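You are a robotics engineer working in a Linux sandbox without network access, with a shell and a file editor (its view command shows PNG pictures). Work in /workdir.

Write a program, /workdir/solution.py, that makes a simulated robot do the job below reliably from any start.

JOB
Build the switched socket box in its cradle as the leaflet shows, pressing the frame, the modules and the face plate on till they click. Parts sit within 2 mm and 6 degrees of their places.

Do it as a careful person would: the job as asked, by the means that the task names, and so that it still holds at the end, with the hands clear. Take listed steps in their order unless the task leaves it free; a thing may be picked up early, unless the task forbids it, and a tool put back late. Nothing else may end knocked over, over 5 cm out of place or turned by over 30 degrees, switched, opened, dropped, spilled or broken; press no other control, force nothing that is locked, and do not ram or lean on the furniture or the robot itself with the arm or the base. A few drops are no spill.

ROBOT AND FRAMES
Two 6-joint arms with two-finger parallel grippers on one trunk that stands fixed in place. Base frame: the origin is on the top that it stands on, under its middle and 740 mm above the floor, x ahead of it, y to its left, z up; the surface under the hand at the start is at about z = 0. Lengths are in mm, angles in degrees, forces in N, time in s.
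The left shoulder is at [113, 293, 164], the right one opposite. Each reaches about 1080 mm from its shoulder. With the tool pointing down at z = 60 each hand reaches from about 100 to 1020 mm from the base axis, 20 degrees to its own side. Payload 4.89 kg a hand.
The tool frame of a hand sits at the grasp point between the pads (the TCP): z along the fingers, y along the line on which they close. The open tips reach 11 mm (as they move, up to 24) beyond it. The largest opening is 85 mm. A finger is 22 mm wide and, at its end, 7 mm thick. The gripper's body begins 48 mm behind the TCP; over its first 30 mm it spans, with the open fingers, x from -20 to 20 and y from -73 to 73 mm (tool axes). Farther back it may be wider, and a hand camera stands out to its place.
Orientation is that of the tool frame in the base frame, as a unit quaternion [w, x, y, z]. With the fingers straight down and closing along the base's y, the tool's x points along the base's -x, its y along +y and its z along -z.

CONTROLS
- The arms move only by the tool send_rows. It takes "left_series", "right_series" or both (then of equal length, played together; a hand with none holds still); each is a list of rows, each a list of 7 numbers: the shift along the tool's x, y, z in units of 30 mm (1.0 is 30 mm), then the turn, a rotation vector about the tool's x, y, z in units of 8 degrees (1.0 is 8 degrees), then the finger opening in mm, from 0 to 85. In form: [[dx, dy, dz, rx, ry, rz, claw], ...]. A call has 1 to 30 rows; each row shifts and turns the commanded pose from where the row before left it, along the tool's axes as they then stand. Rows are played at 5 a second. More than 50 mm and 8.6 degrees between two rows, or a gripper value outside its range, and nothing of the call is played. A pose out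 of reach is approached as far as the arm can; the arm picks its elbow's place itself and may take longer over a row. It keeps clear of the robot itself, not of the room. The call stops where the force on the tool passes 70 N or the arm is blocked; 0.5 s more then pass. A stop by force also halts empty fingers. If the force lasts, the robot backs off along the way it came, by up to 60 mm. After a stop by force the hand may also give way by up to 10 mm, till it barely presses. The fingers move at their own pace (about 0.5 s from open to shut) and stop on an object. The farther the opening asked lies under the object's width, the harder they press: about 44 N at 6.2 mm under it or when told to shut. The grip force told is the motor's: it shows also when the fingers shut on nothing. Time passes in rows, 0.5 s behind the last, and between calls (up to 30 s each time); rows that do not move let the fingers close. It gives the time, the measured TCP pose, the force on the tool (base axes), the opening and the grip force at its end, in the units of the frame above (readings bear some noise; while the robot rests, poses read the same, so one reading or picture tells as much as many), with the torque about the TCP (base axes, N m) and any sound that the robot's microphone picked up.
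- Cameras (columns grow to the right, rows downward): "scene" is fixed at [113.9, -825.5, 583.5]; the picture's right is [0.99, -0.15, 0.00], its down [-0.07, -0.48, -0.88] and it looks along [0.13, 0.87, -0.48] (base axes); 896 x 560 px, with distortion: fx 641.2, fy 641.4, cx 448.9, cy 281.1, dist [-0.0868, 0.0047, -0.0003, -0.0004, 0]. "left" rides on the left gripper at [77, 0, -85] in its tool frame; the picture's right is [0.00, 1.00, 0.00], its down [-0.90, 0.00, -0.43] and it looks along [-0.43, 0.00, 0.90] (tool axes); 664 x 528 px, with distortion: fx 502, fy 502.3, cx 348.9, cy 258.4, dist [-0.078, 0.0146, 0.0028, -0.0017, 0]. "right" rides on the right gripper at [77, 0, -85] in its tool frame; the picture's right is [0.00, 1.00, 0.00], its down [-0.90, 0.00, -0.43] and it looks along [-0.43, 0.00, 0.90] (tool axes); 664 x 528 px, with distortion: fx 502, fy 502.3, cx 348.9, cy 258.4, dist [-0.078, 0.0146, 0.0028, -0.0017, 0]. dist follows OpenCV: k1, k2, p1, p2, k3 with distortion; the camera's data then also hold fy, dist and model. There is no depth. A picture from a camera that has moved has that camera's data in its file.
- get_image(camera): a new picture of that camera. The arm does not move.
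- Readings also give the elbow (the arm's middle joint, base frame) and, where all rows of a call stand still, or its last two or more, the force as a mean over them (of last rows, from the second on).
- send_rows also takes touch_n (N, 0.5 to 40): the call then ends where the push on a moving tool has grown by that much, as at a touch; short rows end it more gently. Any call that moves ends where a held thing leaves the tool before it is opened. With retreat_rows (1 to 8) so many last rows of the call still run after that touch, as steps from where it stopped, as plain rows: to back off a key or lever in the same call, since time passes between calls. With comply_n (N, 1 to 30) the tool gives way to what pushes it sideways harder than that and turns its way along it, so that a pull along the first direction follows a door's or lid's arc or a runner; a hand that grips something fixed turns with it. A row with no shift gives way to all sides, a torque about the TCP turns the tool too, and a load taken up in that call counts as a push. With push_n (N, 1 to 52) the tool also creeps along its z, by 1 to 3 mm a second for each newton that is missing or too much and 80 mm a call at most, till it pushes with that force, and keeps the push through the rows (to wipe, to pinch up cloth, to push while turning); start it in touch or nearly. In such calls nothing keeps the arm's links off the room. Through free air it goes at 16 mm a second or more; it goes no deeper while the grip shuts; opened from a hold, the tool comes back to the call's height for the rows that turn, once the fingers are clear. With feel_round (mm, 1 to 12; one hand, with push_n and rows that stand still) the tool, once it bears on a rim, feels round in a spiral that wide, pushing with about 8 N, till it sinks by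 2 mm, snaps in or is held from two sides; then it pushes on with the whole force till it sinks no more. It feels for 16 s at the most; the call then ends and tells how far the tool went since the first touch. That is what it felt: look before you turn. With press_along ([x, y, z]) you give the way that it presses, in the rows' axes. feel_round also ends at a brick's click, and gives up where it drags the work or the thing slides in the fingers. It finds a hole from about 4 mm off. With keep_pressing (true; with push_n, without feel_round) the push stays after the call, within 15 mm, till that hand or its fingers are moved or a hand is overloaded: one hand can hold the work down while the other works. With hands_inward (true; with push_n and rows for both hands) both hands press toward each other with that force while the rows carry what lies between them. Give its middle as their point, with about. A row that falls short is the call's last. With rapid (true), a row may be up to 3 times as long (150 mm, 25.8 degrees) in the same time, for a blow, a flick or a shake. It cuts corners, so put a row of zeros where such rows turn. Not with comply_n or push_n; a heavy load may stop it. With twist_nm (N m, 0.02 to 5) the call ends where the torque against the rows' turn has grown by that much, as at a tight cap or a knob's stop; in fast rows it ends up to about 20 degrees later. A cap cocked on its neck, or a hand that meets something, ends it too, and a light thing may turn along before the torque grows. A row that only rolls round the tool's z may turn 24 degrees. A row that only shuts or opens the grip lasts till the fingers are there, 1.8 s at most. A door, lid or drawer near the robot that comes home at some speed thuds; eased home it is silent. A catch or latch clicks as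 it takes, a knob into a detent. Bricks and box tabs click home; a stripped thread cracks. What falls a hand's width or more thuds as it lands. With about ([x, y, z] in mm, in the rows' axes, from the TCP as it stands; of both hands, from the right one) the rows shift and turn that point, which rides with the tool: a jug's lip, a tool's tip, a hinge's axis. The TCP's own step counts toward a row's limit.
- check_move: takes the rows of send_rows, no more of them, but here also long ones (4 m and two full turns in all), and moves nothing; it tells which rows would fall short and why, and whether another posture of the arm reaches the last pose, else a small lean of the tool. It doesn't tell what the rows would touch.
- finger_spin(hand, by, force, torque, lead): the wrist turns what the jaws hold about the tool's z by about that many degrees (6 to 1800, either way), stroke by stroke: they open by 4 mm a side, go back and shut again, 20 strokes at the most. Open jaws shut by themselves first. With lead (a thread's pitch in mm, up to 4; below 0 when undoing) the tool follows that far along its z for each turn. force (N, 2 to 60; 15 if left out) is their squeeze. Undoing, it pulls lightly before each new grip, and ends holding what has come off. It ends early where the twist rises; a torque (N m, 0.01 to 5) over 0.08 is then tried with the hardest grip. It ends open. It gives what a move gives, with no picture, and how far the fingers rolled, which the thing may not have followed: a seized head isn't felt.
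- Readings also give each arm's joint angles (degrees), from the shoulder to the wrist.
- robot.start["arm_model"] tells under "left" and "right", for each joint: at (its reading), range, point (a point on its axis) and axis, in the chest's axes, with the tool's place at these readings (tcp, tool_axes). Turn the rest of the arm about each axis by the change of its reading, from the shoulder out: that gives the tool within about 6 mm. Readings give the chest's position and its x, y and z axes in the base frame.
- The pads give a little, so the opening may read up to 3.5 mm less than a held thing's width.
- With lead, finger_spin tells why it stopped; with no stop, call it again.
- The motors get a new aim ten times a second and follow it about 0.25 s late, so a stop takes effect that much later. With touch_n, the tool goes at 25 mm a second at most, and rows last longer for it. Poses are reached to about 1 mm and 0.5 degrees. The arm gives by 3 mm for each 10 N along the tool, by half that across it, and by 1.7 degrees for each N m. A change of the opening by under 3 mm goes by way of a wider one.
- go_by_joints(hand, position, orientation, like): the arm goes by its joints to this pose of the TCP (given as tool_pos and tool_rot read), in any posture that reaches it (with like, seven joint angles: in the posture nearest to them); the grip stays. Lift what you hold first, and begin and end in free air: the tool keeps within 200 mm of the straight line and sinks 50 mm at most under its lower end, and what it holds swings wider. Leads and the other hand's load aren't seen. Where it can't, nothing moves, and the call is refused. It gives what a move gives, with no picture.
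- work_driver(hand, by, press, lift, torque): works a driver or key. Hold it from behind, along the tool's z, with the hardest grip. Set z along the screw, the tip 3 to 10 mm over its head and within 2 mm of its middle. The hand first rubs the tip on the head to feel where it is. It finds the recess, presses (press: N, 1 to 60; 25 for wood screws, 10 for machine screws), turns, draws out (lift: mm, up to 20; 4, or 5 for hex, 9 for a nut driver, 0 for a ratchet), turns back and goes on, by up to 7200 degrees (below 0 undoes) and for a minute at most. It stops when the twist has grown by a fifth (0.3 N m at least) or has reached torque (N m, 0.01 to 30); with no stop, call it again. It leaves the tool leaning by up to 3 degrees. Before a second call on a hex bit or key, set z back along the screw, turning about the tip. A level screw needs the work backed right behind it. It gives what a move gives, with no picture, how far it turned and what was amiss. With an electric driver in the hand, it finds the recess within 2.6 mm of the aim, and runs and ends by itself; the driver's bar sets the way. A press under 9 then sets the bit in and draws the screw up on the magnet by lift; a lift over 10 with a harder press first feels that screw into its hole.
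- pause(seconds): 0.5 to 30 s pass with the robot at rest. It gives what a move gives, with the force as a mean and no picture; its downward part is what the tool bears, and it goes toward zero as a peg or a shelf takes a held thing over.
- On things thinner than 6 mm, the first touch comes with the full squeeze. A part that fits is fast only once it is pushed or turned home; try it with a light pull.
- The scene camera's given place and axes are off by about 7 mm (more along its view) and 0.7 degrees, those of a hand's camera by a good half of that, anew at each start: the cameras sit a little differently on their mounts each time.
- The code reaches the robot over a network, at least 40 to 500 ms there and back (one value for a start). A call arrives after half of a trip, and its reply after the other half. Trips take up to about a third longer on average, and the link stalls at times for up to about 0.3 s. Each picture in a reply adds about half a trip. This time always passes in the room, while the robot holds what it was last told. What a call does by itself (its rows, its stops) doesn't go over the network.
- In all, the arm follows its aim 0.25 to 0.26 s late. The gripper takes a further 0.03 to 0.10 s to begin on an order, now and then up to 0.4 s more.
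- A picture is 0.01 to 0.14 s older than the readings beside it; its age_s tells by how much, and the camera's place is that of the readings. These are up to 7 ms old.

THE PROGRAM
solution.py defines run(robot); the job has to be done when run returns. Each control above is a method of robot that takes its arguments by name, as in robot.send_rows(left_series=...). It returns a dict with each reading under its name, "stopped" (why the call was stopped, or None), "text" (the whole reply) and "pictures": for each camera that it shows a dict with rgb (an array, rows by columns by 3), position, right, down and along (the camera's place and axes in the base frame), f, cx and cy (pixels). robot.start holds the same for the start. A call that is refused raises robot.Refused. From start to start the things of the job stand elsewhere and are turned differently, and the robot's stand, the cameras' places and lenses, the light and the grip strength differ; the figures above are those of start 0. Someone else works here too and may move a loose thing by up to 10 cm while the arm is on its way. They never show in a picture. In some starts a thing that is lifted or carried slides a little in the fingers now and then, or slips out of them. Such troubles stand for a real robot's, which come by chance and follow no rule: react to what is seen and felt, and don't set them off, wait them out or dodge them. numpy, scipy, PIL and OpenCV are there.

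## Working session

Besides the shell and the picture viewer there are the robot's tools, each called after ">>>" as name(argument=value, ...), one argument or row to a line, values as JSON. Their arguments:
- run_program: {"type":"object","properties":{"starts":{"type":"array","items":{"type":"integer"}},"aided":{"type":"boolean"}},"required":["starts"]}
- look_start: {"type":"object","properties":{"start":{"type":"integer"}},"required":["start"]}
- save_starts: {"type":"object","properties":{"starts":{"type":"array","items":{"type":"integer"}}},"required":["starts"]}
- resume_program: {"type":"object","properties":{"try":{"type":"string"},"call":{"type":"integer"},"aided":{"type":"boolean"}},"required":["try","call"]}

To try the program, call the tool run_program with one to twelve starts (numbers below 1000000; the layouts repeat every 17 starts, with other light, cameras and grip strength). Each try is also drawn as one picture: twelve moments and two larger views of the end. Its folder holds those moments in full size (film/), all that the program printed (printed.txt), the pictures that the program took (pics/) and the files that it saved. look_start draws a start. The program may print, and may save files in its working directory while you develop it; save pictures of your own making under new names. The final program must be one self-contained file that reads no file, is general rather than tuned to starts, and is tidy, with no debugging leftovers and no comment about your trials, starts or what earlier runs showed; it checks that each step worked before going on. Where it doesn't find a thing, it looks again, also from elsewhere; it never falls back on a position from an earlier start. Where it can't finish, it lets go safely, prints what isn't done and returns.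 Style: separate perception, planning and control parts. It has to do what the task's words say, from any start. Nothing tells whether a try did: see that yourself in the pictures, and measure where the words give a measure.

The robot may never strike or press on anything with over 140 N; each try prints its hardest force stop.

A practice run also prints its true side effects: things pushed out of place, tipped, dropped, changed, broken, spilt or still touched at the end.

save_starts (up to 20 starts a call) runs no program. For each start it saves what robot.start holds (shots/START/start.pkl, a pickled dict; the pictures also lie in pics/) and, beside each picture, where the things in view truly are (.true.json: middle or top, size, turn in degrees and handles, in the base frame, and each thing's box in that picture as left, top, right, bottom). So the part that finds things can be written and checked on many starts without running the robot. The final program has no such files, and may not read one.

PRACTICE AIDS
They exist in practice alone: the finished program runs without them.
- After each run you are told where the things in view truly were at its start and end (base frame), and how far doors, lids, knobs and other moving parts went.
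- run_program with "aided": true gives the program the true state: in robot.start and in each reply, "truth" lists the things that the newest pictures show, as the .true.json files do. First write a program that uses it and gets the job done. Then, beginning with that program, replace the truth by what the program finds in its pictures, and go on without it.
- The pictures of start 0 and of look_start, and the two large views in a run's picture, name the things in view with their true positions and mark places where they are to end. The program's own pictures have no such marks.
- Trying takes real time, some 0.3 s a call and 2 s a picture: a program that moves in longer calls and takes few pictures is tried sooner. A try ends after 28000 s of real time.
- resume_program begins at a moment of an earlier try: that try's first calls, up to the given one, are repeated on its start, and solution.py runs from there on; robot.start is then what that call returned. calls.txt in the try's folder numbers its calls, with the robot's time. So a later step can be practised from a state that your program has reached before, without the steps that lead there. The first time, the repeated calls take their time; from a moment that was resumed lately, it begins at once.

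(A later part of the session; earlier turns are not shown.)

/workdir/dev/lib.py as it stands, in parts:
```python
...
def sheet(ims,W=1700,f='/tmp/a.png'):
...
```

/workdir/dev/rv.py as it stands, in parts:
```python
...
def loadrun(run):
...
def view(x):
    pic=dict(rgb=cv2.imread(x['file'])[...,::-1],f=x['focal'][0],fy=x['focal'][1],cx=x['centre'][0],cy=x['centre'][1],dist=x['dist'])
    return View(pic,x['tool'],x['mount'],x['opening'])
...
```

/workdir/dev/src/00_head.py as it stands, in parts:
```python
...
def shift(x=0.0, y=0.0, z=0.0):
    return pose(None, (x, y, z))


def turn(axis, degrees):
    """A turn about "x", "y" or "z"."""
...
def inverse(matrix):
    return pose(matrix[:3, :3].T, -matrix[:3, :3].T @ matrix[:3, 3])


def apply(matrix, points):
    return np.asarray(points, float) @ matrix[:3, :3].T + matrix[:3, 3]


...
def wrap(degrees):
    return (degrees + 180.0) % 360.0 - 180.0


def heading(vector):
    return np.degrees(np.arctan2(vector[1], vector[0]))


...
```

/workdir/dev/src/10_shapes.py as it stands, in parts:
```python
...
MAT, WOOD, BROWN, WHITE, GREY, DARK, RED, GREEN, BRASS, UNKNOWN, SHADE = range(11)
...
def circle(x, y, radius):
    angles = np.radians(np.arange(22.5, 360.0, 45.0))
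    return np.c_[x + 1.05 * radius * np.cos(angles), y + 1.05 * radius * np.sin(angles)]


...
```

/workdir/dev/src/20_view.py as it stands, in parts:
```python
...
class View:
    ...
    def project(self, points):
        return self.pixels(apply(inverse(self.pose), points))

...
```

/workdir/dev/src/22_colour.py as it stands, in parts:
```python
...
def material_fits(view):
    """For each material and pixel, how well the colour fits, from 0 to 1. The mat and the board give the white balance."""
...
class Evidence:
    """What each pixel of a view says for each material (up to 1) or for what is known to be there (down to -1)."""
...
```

```bash
cd /workdir/dev; grep -h wayround ../runs/029*/log.txt | sed 's/  */ /g' | cut -c1-110; grep -n "SETBACK\|DROP\|FLIP" ../runs/029_start403/log.txt ../runs/029_start406/log.txt | cut -d: -f3- | cut -c1-120
```

```text
 239 314 wayround t0 0.80/0.61 TRUE err[-0.2 -0.2 -0.2] yaw-90 tilt0
 258 341 wayround t0 0.81/0.54 TRUE err[ 0.2 -0.1 -0.4] yaw-90 tilt0
 278 368 wayround t5 0.21/0.21 TRUE green terminal block!! err[-2.9 -1.2 18.3] yaw-90 tilt0
 284 381 wayround t21 0.74/0.53 TRUE err[ 0.1 -0.4 0.2] yaw-93 tilt21
 304 418 wayround t0 0.78/0.57 TRUE err[ 0.1 0.1 -0.1] yaw-101 tilt0
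 169 226 wayround t0 0.76/0.53 TRUE err[ 0.1 0.1 -0.3] yaw-90 tilt0
 195 272 wayround t0 0.71/0.84 TRUE err[-0.1 0.4 0.5] yaw160 tilt180
 226 331 wayround t0 0.78/0.48 TRUE err[ 0.1 0.1 -0.2] yaw156 tilt0
 248 365 wayround t29 0.15/0.15 TRUE green terminal block!! err[-4.3 -1.2 12.9] yaw90 tilt0
 254 373 wayround t20 0.63/0.54 TRUE err[-0.1 -0.4 0.4] yaw-93 tilt20
 270 406 wayround t29 0.14/0.13 TRUE green terminal block!! err[-4.6 0.3 12.7] yaw90 tilt0
 276 414 wayround t20 0.63/0.49 TRUE err[-0.7 -0.1 0.4] yaw-94 tilt20
 298 453 wayround t0 0.67/0.52 TRUE err[ 0.3 0.4 -0.2] yaw-80 tilt0
 157 255 wayround t0 0.81/0.57 TRUE err[-0.1 0.3 -0. ] yaw-90 tilt0
 186 310 wayround t0 0.63/0.75 TRUE err[-0.1 -0.1 0.6] yaw-63 tilt180
 216 369 wayround t0 0.73/0.57 TRUE err[ 0.4 0.1 -0. ] yaw-40 tilt0
 237 405 wayround t17 0.09/0.08 TRUE green terminal block!! err[-7.6 0.4 19.1] yaw-90 tilt0
 243 415 wayround t51 0.58/0.37 TRUE err[-0.1 0.1 0.9] yaw-90 tilt50
 265 460 wayround t0 0.69/0.54 TRUE err[ 0.7 -0. -0.3] yaw-80 tilt0
 159 209 wayround t0 0.76/0.57 TRUE err[-0.1 -0.5 -0.2] yaw-90 tilt0
 185 251 wayround t1 0.64/0.79 TRUE err[-0.1 -0.1 0.3] yaw-60 tilt180
 213 294 wayround t0 0.88/0.72 TRUE err[ 0.3 -0.4 -0.9] yaw-40 tilt0
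 233 322 wayround t12 0.11/0.12 TRUE green terminal block!! err[-0.6 0.4 20.9] yaw90 tilt0
 239 330 wayround t43 0.57/0.44 TRUE err[-0.4 -0.3 -0.2] yaw-94 tilt43
 259 360 wayround t0 0.86/0.62 TRUE err[-0.3 -0.1 -0.3] yaw-140 tilt0
 175 245 wayround t0 0.82/0.60 TRUE err[ 0.3 0.1 -0.4] yaw-90 tilt0
 201 292 wayround t180 0.82/0.52 TRUE err[ 0.3 -0.3 -0.5] yaw0 tilt180
 229 341 wayround t0 0.83/0.64 TRUE err[-0.2 0.5 -0.5] yaw80 tilt0
 249 375 wayround t24 0.15/0.15 TRUE green terminal block!! err[-4.7 -2.2 17.5] yaw90 tilt0
 255 383 wayround t0 0.66/0.57 TRUE err[-0.3 -0.1 -0.3] yaw78 tilt0
 191 257 wayround t0 0.82/0.63 TRUE err[-0.1 0.1 -0.3] yaw-90 tilt0
 204 279 wayround t0 0.83/0.56 TRUE err[-0.1 0.3 -0.3] yaw-90 tilt0
 226 312 wayround t23 0.14/0.13 TRUE green terminal block!! err[-3. -1.1 13.6] yaw-90 tilt0
 232 320 wayround t24 0.75/0.60 TRUE err[-0.8 0.2 0.3] yaw-90 tilt24
 252 355 wayround t0 0.77/0.48 TRUE err[-0.1 0.5 -0.6] yaw-81 tilt0
 176   239  FLIP 3 True
 237   351  DROP 3 [-32.  -24.3  28.5]
 239   354  SETBACK Setback('the frame has slipped out of the fingers')
 248   365  SETBACK Setback('the frame is not in its place')
 261   393  SETBACK Setback('the frame has slipped out of the fingers')
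 270   406  SETBACK Setback('the frame is not in its place')
 434   672  SETBACK Setback('the outlet has slipped out of the fingers')
 443   681  SETBACK Setback('the outlet is not in its place')
 509   789  SETBACK Setback('the outlet has slipped out of the fingers')
 518   801  SETBACK Setback('the outlet is not in its place')
 529   821  SETBACK Setback('the fingers met something at the outlet')
 541   840  SETBACK Setback('the fingers met something at the outlet')
 604   937  FLIP 8 True
 607   947  SETBACK Setback('the face plate has slipped out of the fingers')
 631   996  SETBACK Setback('there is no place to lay the face plate')
 671  1070  SETBACK Setback('there is no place to lay the face plate')
 719  1152  SETBACK Setback('there is no place to lay the face plate')
 766  1222  SETBACK Setback('there is no place to lay the face plate')
 814  1291  SETBACK Setback('there is no place to lay the face plate')
 862  1356  SETBACK Setback('there is no place to lay the face plate')
 906  1423  SETBACK Setback('there is no place to lay the face plate')
 956  1492  SETBACK Setback('there is no place to lay the face plate')
 182   258  FLIP 3 True
 238   360  DROP 3 [-30.   -8.8  24.1]
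 240   363  SETBACK Setback('the frame has slipped out of the fingers')
 249   375  SETBACK Setback('the frame is not in its place')
 441   678  FLIP 8 True
 501   782  DROP 8 [18.8 -7.7 31.4]
 503   785  SETBACK Setback('the face plate has slipped out of the fingers')
 512   796  SETBACK Setback('the face plate is not in its place')
 533   832  SETBACK Setback('the hand met something on its way in')
 537   845  SETBACK Setback('the fingers met something at the face plate')
 567   890  SETBACK Setback('the fingers met something at the face plate')
 631   983  SETBACK Setback('no face plate is to be found')
 728  1127  DROP 8 [21.2 11.3 24.2]
 730  1130  SETBACK Setback('the face plate has slipped out of the fingers')
 740  1140  SETBACK Setback('the face plate is not in its place')
```

```bash
cd /workdir/dev; ./L 029_start403 590 725 | awk '!/no way/ || c++%6==0' | head -70
```

```text
 594 918 examined [V591 V594] <face plate [ 290. -322. 17.] t0 c0.93 e0.77 s1.0 I>h93.0 T[-0.3 0.4 0.2] yaw93 tilt0
 594 918 pick <face plate [ 290. -322. 17.] t0 c0.93 e0.77 s1.0 I> G(w60 g74 a0 [22. 0. 22.] rest[ 1. 0. -0.])
 598 930 part V598 True [<face plate [ 290. -322. 17.] t0 c0.95 e0.82 s1.0>] h93.0 T[-0. 0.3 0.2] yaw93 tilt0
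 604 937 hold V604 q0.76/0.76 in tool [ 3. -0.2 26.3] pitch50.2 h93.0 T[ 0.2 0.2 -0.2] yaw93 tilt0
 604 937 picked True right 59.8
 604 937 FLIP 8 True
 604 937 lay_down P[ 6.8 0. 60.3] z[-0.9 0. -0.4] h180.0
 607 947 ! row 2 (right) the held thing left the tool; the commanded pose is now the [] [127.3, -178.3, 146.5] [0.1, -0.3, 0.3] 48.1
 607 947 SETBACK Setback('the face plate has slipped out of the fingers')
 610 953 sought None
 610 953 fetch 8
 610 953 inspect <face plate [ 162. -279. 16.] t180 c0.89 e0.70 s0.6>
 611 953 check: right hand would fall short: row 12, 13 (row 12: the arm would meet the robot's body; short by 9.0 mm and 8.0 degrees; another posture of the arm reaches the l
 617 964 examined [V614 V617] <face plate [ 163. -279. 18.] t171 c0.88 e0.60 s1.0 I>h143.6 T[-0.4 0.3 0.2] yaw-36 tilt171
 617 964 pick <face plate [ 163. -279. 18.] t171 c0.88 e0.60 s1.0 I> G(w60 g74 a0 [-54. 0. -4.] rest[-1. 0. 0.])
 620 971 part V620 True [<face plate [ 163. -279. 18.] t172 c0.71 e0.70 s1.0>] h143.6 T[ 0.1 -0.3 -0.3] yaw-36 tilt171
 628 981 hold V628 q0.60/0.60 in tool [ 8.8 0.2 54.7] pitch-68.2 h143.6 T[-0.2 -0.5 0.4] yaw-36 tilt171
 628 981 picked True right 60.1
 628 981 lay_down P[-6.8 0. 54.3] z[0.9 0. 0.4] h0.0
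 628 981 no way P[ 111.9 -161.6 113.4] z[-0.7 0.3 -0.7] h-19.4
 628 981 no way P[ 97. 120.6 113.4] z[-0.4 0.6 -0.7] h-59.4
 628 981 set_down
 629 993 ! row 5 (right) [] [203.1, -309.7, 35.8] [-0.7, -0.1, 0.2] 60.1
 629 993 let_go 8.0
 631 996 SETBACK Setback('there is no place to lay the face plate')
 631 996 fetch 8
 631 996 inspect <face plate [ 302. -708. 7.] t180 c0.51 e0.62 s0.6>
 637 1004 examined [V634 V637]
 637 1004 inspect <face plate [ 225. -714. 8.] t180 c0.78 e0.26 s1.0>
 643 1011 examined [V640 V643]
 653 1030 sought <face plate [ 161. -277. 16.] t180 c0.89 e0.70 s0.6>
 653 1030 inspect <face plate [ 161. -277. 16.] t180 c0.89 e0.70 s0.6>
 659 1039 examined [V656 V659] <face plate [ 161. -277. 18.] t171 c0.88 e0.60 s1.0 I>h143.6 T[0.3 0.6 0.9] yaw-36 tilt171
 659 1039 pick <face plate [ 161. -277. 18.] t171 c0.88 e0.60 s1.0 I> G(w60 g74 a0 [-55. 0. -1.] rest[-1. 0. 0.])
 663 1048 part V663 True [<face plate [ 162. -278. 18.] t172 c0.69 e0.68 s1.0>] h143.5 T[0.5 0.3 0.6] yaw-36 tilt171
 668 1055 hold V668 q0.59/0.60 in tool [11.8 0.3 54.5] pitch-67.8 h143.5 T[ 0.5 -0.5 -0.5] yaw-36 tilt171
 668 1055 picked True right 60.0
 668 1055 lay_down P[-6.8 0. 54.3] z[0.9 0. 0.4] h0.0
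 668 1055 no way P[ 110.1 -160.9 115.2] z[-0.7 0.3 -0.7] h-19.5
 668 1055 no way P[ 96. 122.3 115.2] z[-0.4 0.6 -0.7] h-59.5
 668 1055 set_down
 669 1067 ! row 5 (right) [] [204.8, -310.1, 33.2] [-0.4, 0.2, -0.1] 60.0
 669 1067 let_go 8.0
 671 1070 SETBACK Setback('there is no place to lay the face plate')
 672 1071 fetch 8
 672 1071 inspect <face plate [ 301. -708. 7.] t180 c0.53 e0.66 s0.6>
 678 1078 examined [V675 V678]
 702 1114 sought <face plate [ 159. -276. 16.] t180 c0.82 e0.46 s0.5>
 702 1114 inspect <face plate [ 159. -276. 16.] t180 c0.82 e0.46 s0.5>
 708 1122 examined [V705 V708] <face plate [ 162. -277. 18.] t171 c0.88 e0.61 s1.0 I>h143.5 T[-0.1 0.6 -0.2] yaw-36 tilt171
 708 1122 pick <face plate [ 162. -277. 18.] t171 c0.88 e0.61 s1.0 I> G(w60 g74 a0 [-55. 0. -1.] rest[-1. 0. 0.])
 711 1130 part V711 True [<face plate [ 162. -278. 18.] t172 c0.71 e0.65 s1.0>] h143.4 T[ 0.2 0.2 -0.2] yaw-36 tilt171
 716 1136 hold V716 q0.60/0.60 in tool [11.8 0.2 54.2] pitch-67.9 h143.4 T[ 0.4 -0.5 -0.2] yaw-37 tilt171
 716 1136 picked True right 59.9
 716 1136 lay_down P[-6.8 0. 54.3] z[0.9 0. 0.4] h0.0
 716 1136 no way P[ 109.7 -160.8 115. ] z[-0.7 0.3 -0.7] h-19.4
 716 1136 no way P[ 95.8 122.6 115. ] z[-0.4 0.6 -0.7] h-59.4
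 716 1136 set_down
 717 1149 ! row 5 (right) [] [203.8, -308.9, 32.9] [-1.0, 0.9, 0.9] 59.9
 717 1149 let_go 8.0
 719 1152 SETBACK Setback('there is no place to lay the face plate')
 719 1152 fetch 8
```

```bash
cd /workdir/dev; ./L 029_start406 503 728 | head -90; python3 - <<'EOF'
from rv import *
R=loadrun('029_start406'); last=None
for x in R.values():
    for t in x['truth']:
        if 'leaflet' in t['name'] and (last is None or abs(t['yaw']-last)>0.5): print(x['n'],t['centre'],t['yaw']); last=t['yaw']
EOF
```

```text
 503 785 SETBACK Setback('the face plate has slipped out of the fingers')
 506 788 sought None
 506 788 secure 8
 512 796 shell V512 q0.45 P[235.4 25.4 9. ] z[ 0. -0. 1.] h-89.8
 512 796 state 8 [V509 V512] ASTRAY <face plate [240. 23. 45.] t7 c-0.33 e0.36 s0.9> <face plate [240. 23. 45.] t7 c-0.33 e0.36 s0.9> [ 2.4 5.1 -1.3 7.1 0.1 -0.3] TRUE grey mo
 512 796 SETBACK Setback('the face plate is not in its place')
 512 796 fetch 8
 512 796 inspect <face plate [266. 19. 43.] t49 c0.34 e0.88 s1.0>
 518 803 examined [V515 V518] <face plate [260. 18. 20.] t0 c0.64 e0.54 s0.5>h77.6 T[ -5.5 -0.9 -23.4] yaw-103 tilt50
 518 803 inspect <face plate [260. 18. 20.] t0 c0.64 e0.54 s0.5>
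 524 810 examined [V521 V524] <face plate [264. 20. 42.] t36 c0.29 e0.52 s1.0>h76.6 T[-2.4 0.7 -1.2] yaw-103 tilt50
 524 810 inspect <face plate [264. 20. 42.] t36 c0.29 e0.52 s1.0>
 530 817 examined [V527 V530] <face plate [260. 19. 25.] t168 c0.49 e0.50 s0.5 I>h77.0 T[ -6.3 -0.2 -18.3] yaw-103 tilt50
 530 817 pick <face plate [260. 19. 25.] t168 c0.49 e0.50 s0.5 I> G(w2 g16 a0 [ 59. 17. -16.] rest[ 0. 0. -1.])
 533 832 ! row 2 (left) [] [289.9, 78.5, 72.4] [0.3, -0.9, 0.3] 16.0
 533 832 SETBACK Setback('the hand met something on its way in')
 533 832 fetch 8
 533 832 pick <face plate [260. 19. 25.] t168 c0.49 e0.50 s0.5 I> G(w2 g16 a0 [ 59. 17. -16.] rest[ 0. 0. -1.])
 536 843 part V536 True [] h77.0 T[ -4.3 -7.2 -21.3] yaw-103 tilt47
 537 845 ! row 7 (left) [] [287.6, 75.1, 51.3] [-0.4, -1.2, -0.2] 16.4
 537 845 SETBACK Setback('the fingers met something at the face plate')
 538 847 fetch 8
 538 847 inspect <face plate [260. 19. 25.] t168 c0.49 e0.50 s0.5>
 544 852 examined [V541 V544] <face plate [266. 23. 45.] t42 c0.23 e0.68 s1.0>h78.9 T[0.2 0.9 2.7] yaw-102 tilt50
 544 852 inspect <face plate [266. 23. 45.] t42 c0.23 e0.68 s1.0>
 550 859 examined [V547 V550] <face plate [254. 24. 20.] t180 c0.45 e0.49 s0.4>h74.9 TRUE green term!! err[16.8 -0.9 -0.2] yaw90 tilt0
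 550 859 inspect <face plate [527. 334. 8.] t0 c0.81 e0.66 s0.6>
 556 871 examined [V553 V556] <face plate [566. 325. 11.] t180 c0.65 e0.43 s0.5 I>h-4.5 TRUE outlet module!! err[331.1 267.1 -31.3] yaw-89 tilt1
 556 871 inspect <face plate [569. 352. 37.] t51 c0.75 e0.41 s1.0>
 562 881 examined [V559 V562] <face plate [566. 325. 11.] t180 c0.65 e0.43 s0.5 I>h-4.5 TRUE outlet module!! err[331.1 267.1 -31.3] yaw-89 tilt1
 562 881 pick <face plate [566. 325. 11.] t180 c0.65 e0.43 s0.5 I> G(w2 g16 a0 [-59. -12. -15.] rest[ 0. 0. -1.])
 566 888 part V566 True [] h-4.5 TRUE outlet module!! err[331.1 267.1 -31.3] yaw-89 tilt1
 567 890 ! row 2 (left) [] [508.9, 348.2, 58.4] [-1.7, -0.2, 0.9] 16.3
 567 890 SETBACK Setback('the fingers met something at the face plate')
 568 891 fetch 8
 568 891 inspect <face plate [566. 325. 11.] t180 c0.65 e0.43 s0.5>
 574 895 examined [V571 V574]
 574 895 inspect <face plate [515. 337. 35.] t47 c0.78 e0.45 s0.5>
 580 903 examined [V577 V580]
 580 903 inspect <face plate [454. 248. 7.] t0 c0.87 e0.51 s0.5>
 586 914 examined [V583 V586] <face plate [471. 241. 38.] t67 c0.82 e0.25 s0.7>h116.0 TRUE outlet module!! err[235.7 183.3 -3.9] yaw-89 tilt1
 586 914 inspect <face plate [385. 179. 16.] t180 c0.82 e0.29 s0.8>
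 592 924 examined [V589 V592]
 592 924 inspect <face plate [408. 129. 40.] t47 c0.62 e0.23 s1.0>
 598 932 examined [V595 V598]
 598 932 inspect <face plate [401. 81. 16.] t0 c0.63 e0.37 s0.9>
 604 941 examined [V601 V604]
 604 941 inspect <face plate [471. 241. 38.] t67 c0.82 e0.25 s0.7>
 610 953 examined [V607 V610]
 613 957 sought <face plate [440. 133. 41.] t130 c0.79 e0.49 s0.8>
 613 957 inspect <face plate [440. 133. 41.] t130 c0.79 e0.49 s0.8>
 619 964 examined [V616 V619]
 619 964 inspect <face plate [416. 48. 36.] t34 c0.75 e0.38 s0.8>
 625 973 examined [V622 V625]
 625 973 inspect <face plate [460. 124. 7.] t0 c0.61 e0.64 s0.5>
 631 983 examined [V628 V631]
 631 983 SETBACK Setback('no face plate is to be found')
 631 983 fetch 8
 631 983 inspect <face plate [440. -4. 34.] t45 c0.45 e0.18 s0.6>
 637 992 examined [V634 V637]
 637 992 inspect <face plate [ 446. -171. 8.] t180 c0.57 e0.11 s0.9>
 643 1002 examined [V640 V643]
 649 1009 sought <face plate [435. 40. 8.] t180 c0.75 e0.30 s0.8>
 649 1009 inspect <face plate [435. 40. 8.] t180 c0.75 e0.30 s0.8>
 655 1017 examined [V652 V655]
 655 1017 inspect <face plate [ 472. -144. 7.] t0 c0.72 e0.38 s0.7>
 661 1030 examined [V658 V661]
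 673 1043 sought <face plate [268. 11. 38.] t54 c0.59 e0.67 s0.9>
 673 1043 inspect <face plate [268. 11. 38.] t54 c0.59 e0.67 s0.9>
 679 1051 examined [V676 V679] <face plate [254. 24. 20.] t180 c0.45 e0.49 s0.4>h74.9 TRUE green term!! err[16.8 -0.9 -0.2] yaw90 tilt0
 682 1055 sought <face plate [264. 10. 43.] t48 c0.37 e0.78 s1.0>
 682 1055 inspect <face plate [264. 10. 43.] t48 c0.37 e0.78 s1.0>
 688 1062 examined [V685 V688] <face plate [254. 24. 20.] t180 c0.45 e0.49 s0.4>h74.9 TRUE green term!! err[16.8 -0.9 -0.2] yaw90 tilt0
 691 1066 sought <face plate [265. 9. 40.] t50 c0.45 e0.81 s1.0>
 691 1066 inspect <face plate [265. 9. 40.] t50 c0.45 e0.81 s1.0>
 697 1073 examined [V694 V697] <face plate [254. 24. 20.] t180 c0.45 e0.49 s0.4>h74.9 TRUE green term!! err[16.8 -0.9 -0.2] yaw90 tilt0 <face plate [265. 9. 44.] t51 c0.29 e0.
 697 1073 pick <face plate [265. 9. 44.] t51 c0.29 e0.80 s1.0 I> G(w15 g29 a0 [52. 10. 28.] rest[0. 0. 1.])
 701 1083 part V701 True [<face plate [264. 9. 44.] t50 c0.17 e0.70 s0.8>] h74.0 T[-0.6 -0.8 -0.3] yaw-106 tilt51
 705 1089 hold V705 q0.77/0.80 in tool [ -0.5 -52.6 23.1] pitch-25.3 h74.3 T[ 0.3 -0.1 -0.9] yaw-106 tilt51
 705 1089 picked True left 15.7
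 705 1089 lay_down P[0. 0. 0.] h0.0
 708 1096 hold V708 q0.53/0.76 in tool [ -2.5 -52.4 26.4] pitch-24.1 h-0.1 T[-0.5 -4.2 -2.3] yaw-180 tilt1
 709 1099 ! row 10 (left) [] [133.2, -139.5, 28.0] [-0.4, 0.7, 0.9] 15.7
 709 1099 let_go 16.0 45.0
 711 1103 inspect <face plate [ 80. -150. 8.] t0 c0.50 e0.50 s1.0>
 717 1109 examined [V714 V717] <face plate [ 81. -149. 8.] t0 c0.79 e0.81 s1.0 I>h0.2 T[-0.3 0.1 -0. ] yaw-180 tilt0
 717 1109 pick <face plate [ 81. -149. 8.] t0 c0.79 e0.81 s1.0 I> G(w60 g74 a0 [ 0. -0. 24.])
 720 1114 part V720 True [<face plate [ 81. -149. 8.] t0 c0.91 e0.79 s1.0>] h0.1 T[-0.1 0.5 -0.5] yaw-180 tilt0
 726 1121 hold V726 q0.70/0.70 in tool [-0.3 -0.5 16.9] pitch-0.0 h-179.9 T[0.1 0.8 0.4] yaw-180 tilt0
 726 1121 picked True left 59.9
7 [564.0, 143.0, 133.0] -89.0
553 [587.0, 142.0, 133.0] -95.0
571 [494.0, 199.0, 140.0] -132.0
586 [496.0, 191.0, 138.0] -129.0
592 [510.0, 172.0, 138.0] -122.0
595 [520.0, 159.0, 138.0] -118.0
604 [540.0, 153.0, 137.0] -111.0
634 [540.0, 154.0, 137.0] -110.0
637 [544.0, 163.0, 133.0] -108.0
655 [549.0, 160.0, 133.0] -106.0
658 [572.0, 138.0, 133.0] -99.0
```

```bash
cd /workdir/dev; python3 - <<'EOF' 2>&1 | grep -v mismatch
from rv import *
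out=[]
for d in sorted(glob.glob('/workdir/runs/02[1-9]*')):
    if not os.path.exists(d+'/views.pkl'): continue
    R=loadrun(os.path.basename(d))
    ts=[t for x in R.values() for t in x['truth'] if 'leaflet' in t['name']]
    L=[x['leaflet'] for x in R.values() if x['leaflet'] is not None]
    if ts and L:
        e=apply(inverse(L[0]),ts[0]['centre']); s=int(d.split('start')[1])
        out.append((s%17,os.path.basename(d)[:3],s,round(e[0]),round(e[1]),round(wrap(ts[0]['yaw']+90-heading(L[0][:3,0])))))
for k,g in itertools.groupby(sorted(out),lambda o:o[0]): print(k,*[o[2:] for o in g])
EOF
python3 rv.py 029_start406 $(python3 -c "
from rv import *
R=loadrun('029_start406'); print(*list(R)[:2])") 553 556
```

```text
0 (136, 94, -11, 0) (204, 101, -6, 0) (306, 101, -9, 0) (1003, 98, -3, 1) (408, 94, -11, 0) (408, 94, -11, 0)
1 (137, 98, 11, 0) (205, 98, 8, 0)
2 (138, 96, 14, 0) (206, 103, -19, 0) (223, 94, -12, 0) (240, 93, 48, 0) (223, 95, -9, 0)
3 (139, 90, 14, 0) (105, 102, 4, 1) (224, 96, -8, 1) (224, 96, -8, 1) (1006, 93, -2, 1)
5 (141, 94, -8, 0) (209, 100, -9, 0) (226, 100, -6, 1) (226, 100, -6, 1)
6 (210, 97, 8, 0)
7 (143, 95, 2, 0) (228, 95, 2, 0) (228, 95, 2, 0)
8 (144, 95, 10, 0) (229, 98, -5, 0) (229, 98, -8, 2)
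9 (145, 94, -9, 0) (213, 91, -9, 0)
10 (112, 99, -5, 0) (214, 102, 10, -1) (316, 99, 10, -1) (333, 99, 7, -1) (1013, 96, 10, -1) (401, 99, 13, -1) (401, 99, -65, -1)
11 (1014, 92, 3, 1) (402, 101, -5, 1)
12 (233, 101, 10, -1) (233, 100, 13, -1) (301, 94, 16, -1) (403, 92, 7, -1) (403, 92, 7, -1)
13 (149, 96, -1, 1) (234, 96, -1, 0) (302, 93, 9, 0) (404, 93, 6, 0) (404, 93, 6, 0)
14 (150, 92, 14, 0) (116, 102, 9, 0) (235, 93, 5, 0) (235, 93, 2, 0) (303, 96, 6, 0) (405, 95, 15, -1) (405, 95, 18, -1)
15 (151, 102, 36, 0) (219, 101, 36, 1) (304, 96, 19, 0) (406, 99, 39, 0) (406, 99, 39, 0)
16 (152, 92, -6, 0) (220, 95, -6, 0) (237, 89, 0, 0) (237, 89, 0, 0) (305, 98, -2, 0) (407, 98, -2, 0)
```

View /tmp/a.png

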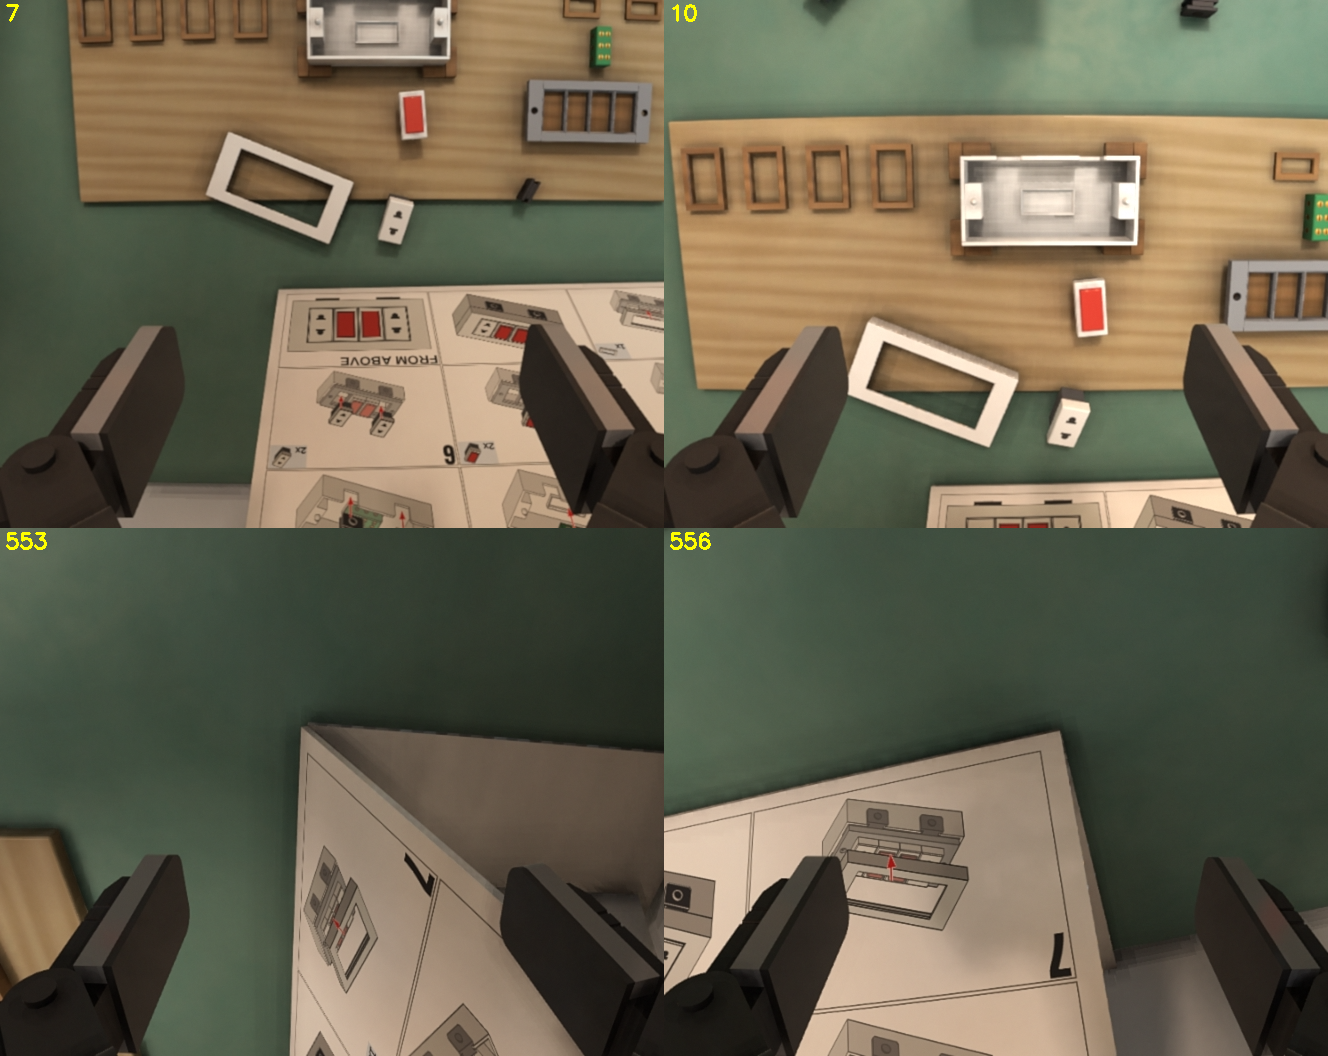

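```bash
cd /workdir/dev; cat > lf2.py <<'EOF'
from rv import *
ims=[]
for d in sorted(glob.glob('/workdir/runs/029*')):
    R=loadrun(os.path.basename(d)); xs=list(R.values())
    t=[t for x in xs for t in x['truth'] if 'leaflet' in t['name']][0]
    ov=[x for x in xs if x['board'] is not None][:6]
    print(d[-3:],t['centre'],t['size'],t['yaw'],[x['n'] for x in ov])
    cell=3.0; ground = np.dstack(np.meshgrid(np.arange(250.0, 750.0, cell), np.arange(-550.0, 550.0, cell), 0.0))
    for grp in ([xs[0]],ov):
        S=0;N=0
        for x in grp:
            v=view(x); fits=material_fits(v); px=v.project(ground).astype(np.float32)
            hid=Evidence(v,[]).hidden
            S=S+cv2.remap((fits[[WHITE, GREY]].max(axis=0) - fits[MAT])*~hid, px[..., 0], px[..., 1], cv2.INTER_LINEAR)
            N=N+cv2.remap((~hid).astype(np.float32), px[..., 0], px[..., 1], cv2.INTER_LINEAR)
        p=S/np.maximum(N,1); im=np.repeat((p*127+128).astype(np.uint8)[...,None],3,2)
        for s in (-1,1):
            c=apply(shift(*t['centre'][:2],0)@turn('z',t['yaw']+90),(-97,s*t['size'][0]/2,0)); cv2.circle(im,(int((c[0]-250)/3),int((c[1]+550)/3)),2,(255,0,0),-1)
        ims.append(cv2.resize(im,None,fx=1.5,fy=1.5))
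sheet(ims,W=1510)
EOF
python3 lf2.py
```

```text
401 [511.0, -18.0, 133.0] [420.0, 193.0, 265.0] -91.0 [34, 37, 40, 43, 46, 49]
403 [555.0, -83.0, 133.0] [420.0, 193.0, 265.0] -94.0 [32, 35, 38, 41, 44, 47]
404 [607.0, -41.0, 133.0] [420.0, 193.0, 265.0] -89.0 [32, 35, 38, 41, 44, 47]
405 [607.0, -66.0, 133.0] [420.0, 193.0, 265.0] -94.0 [32, 35, 38, 41, 44, 47]
406 [564.0, 143.0, 133.0] [420.0, 193.0, 265.0] -89.0 [31, 34, 37, 40, 43, 46]
408 [600.0, 70.0, 133.0] [420.0, 193.0, 265.0] -86.0 [31, 34, 37, 40, 43, 46]
```

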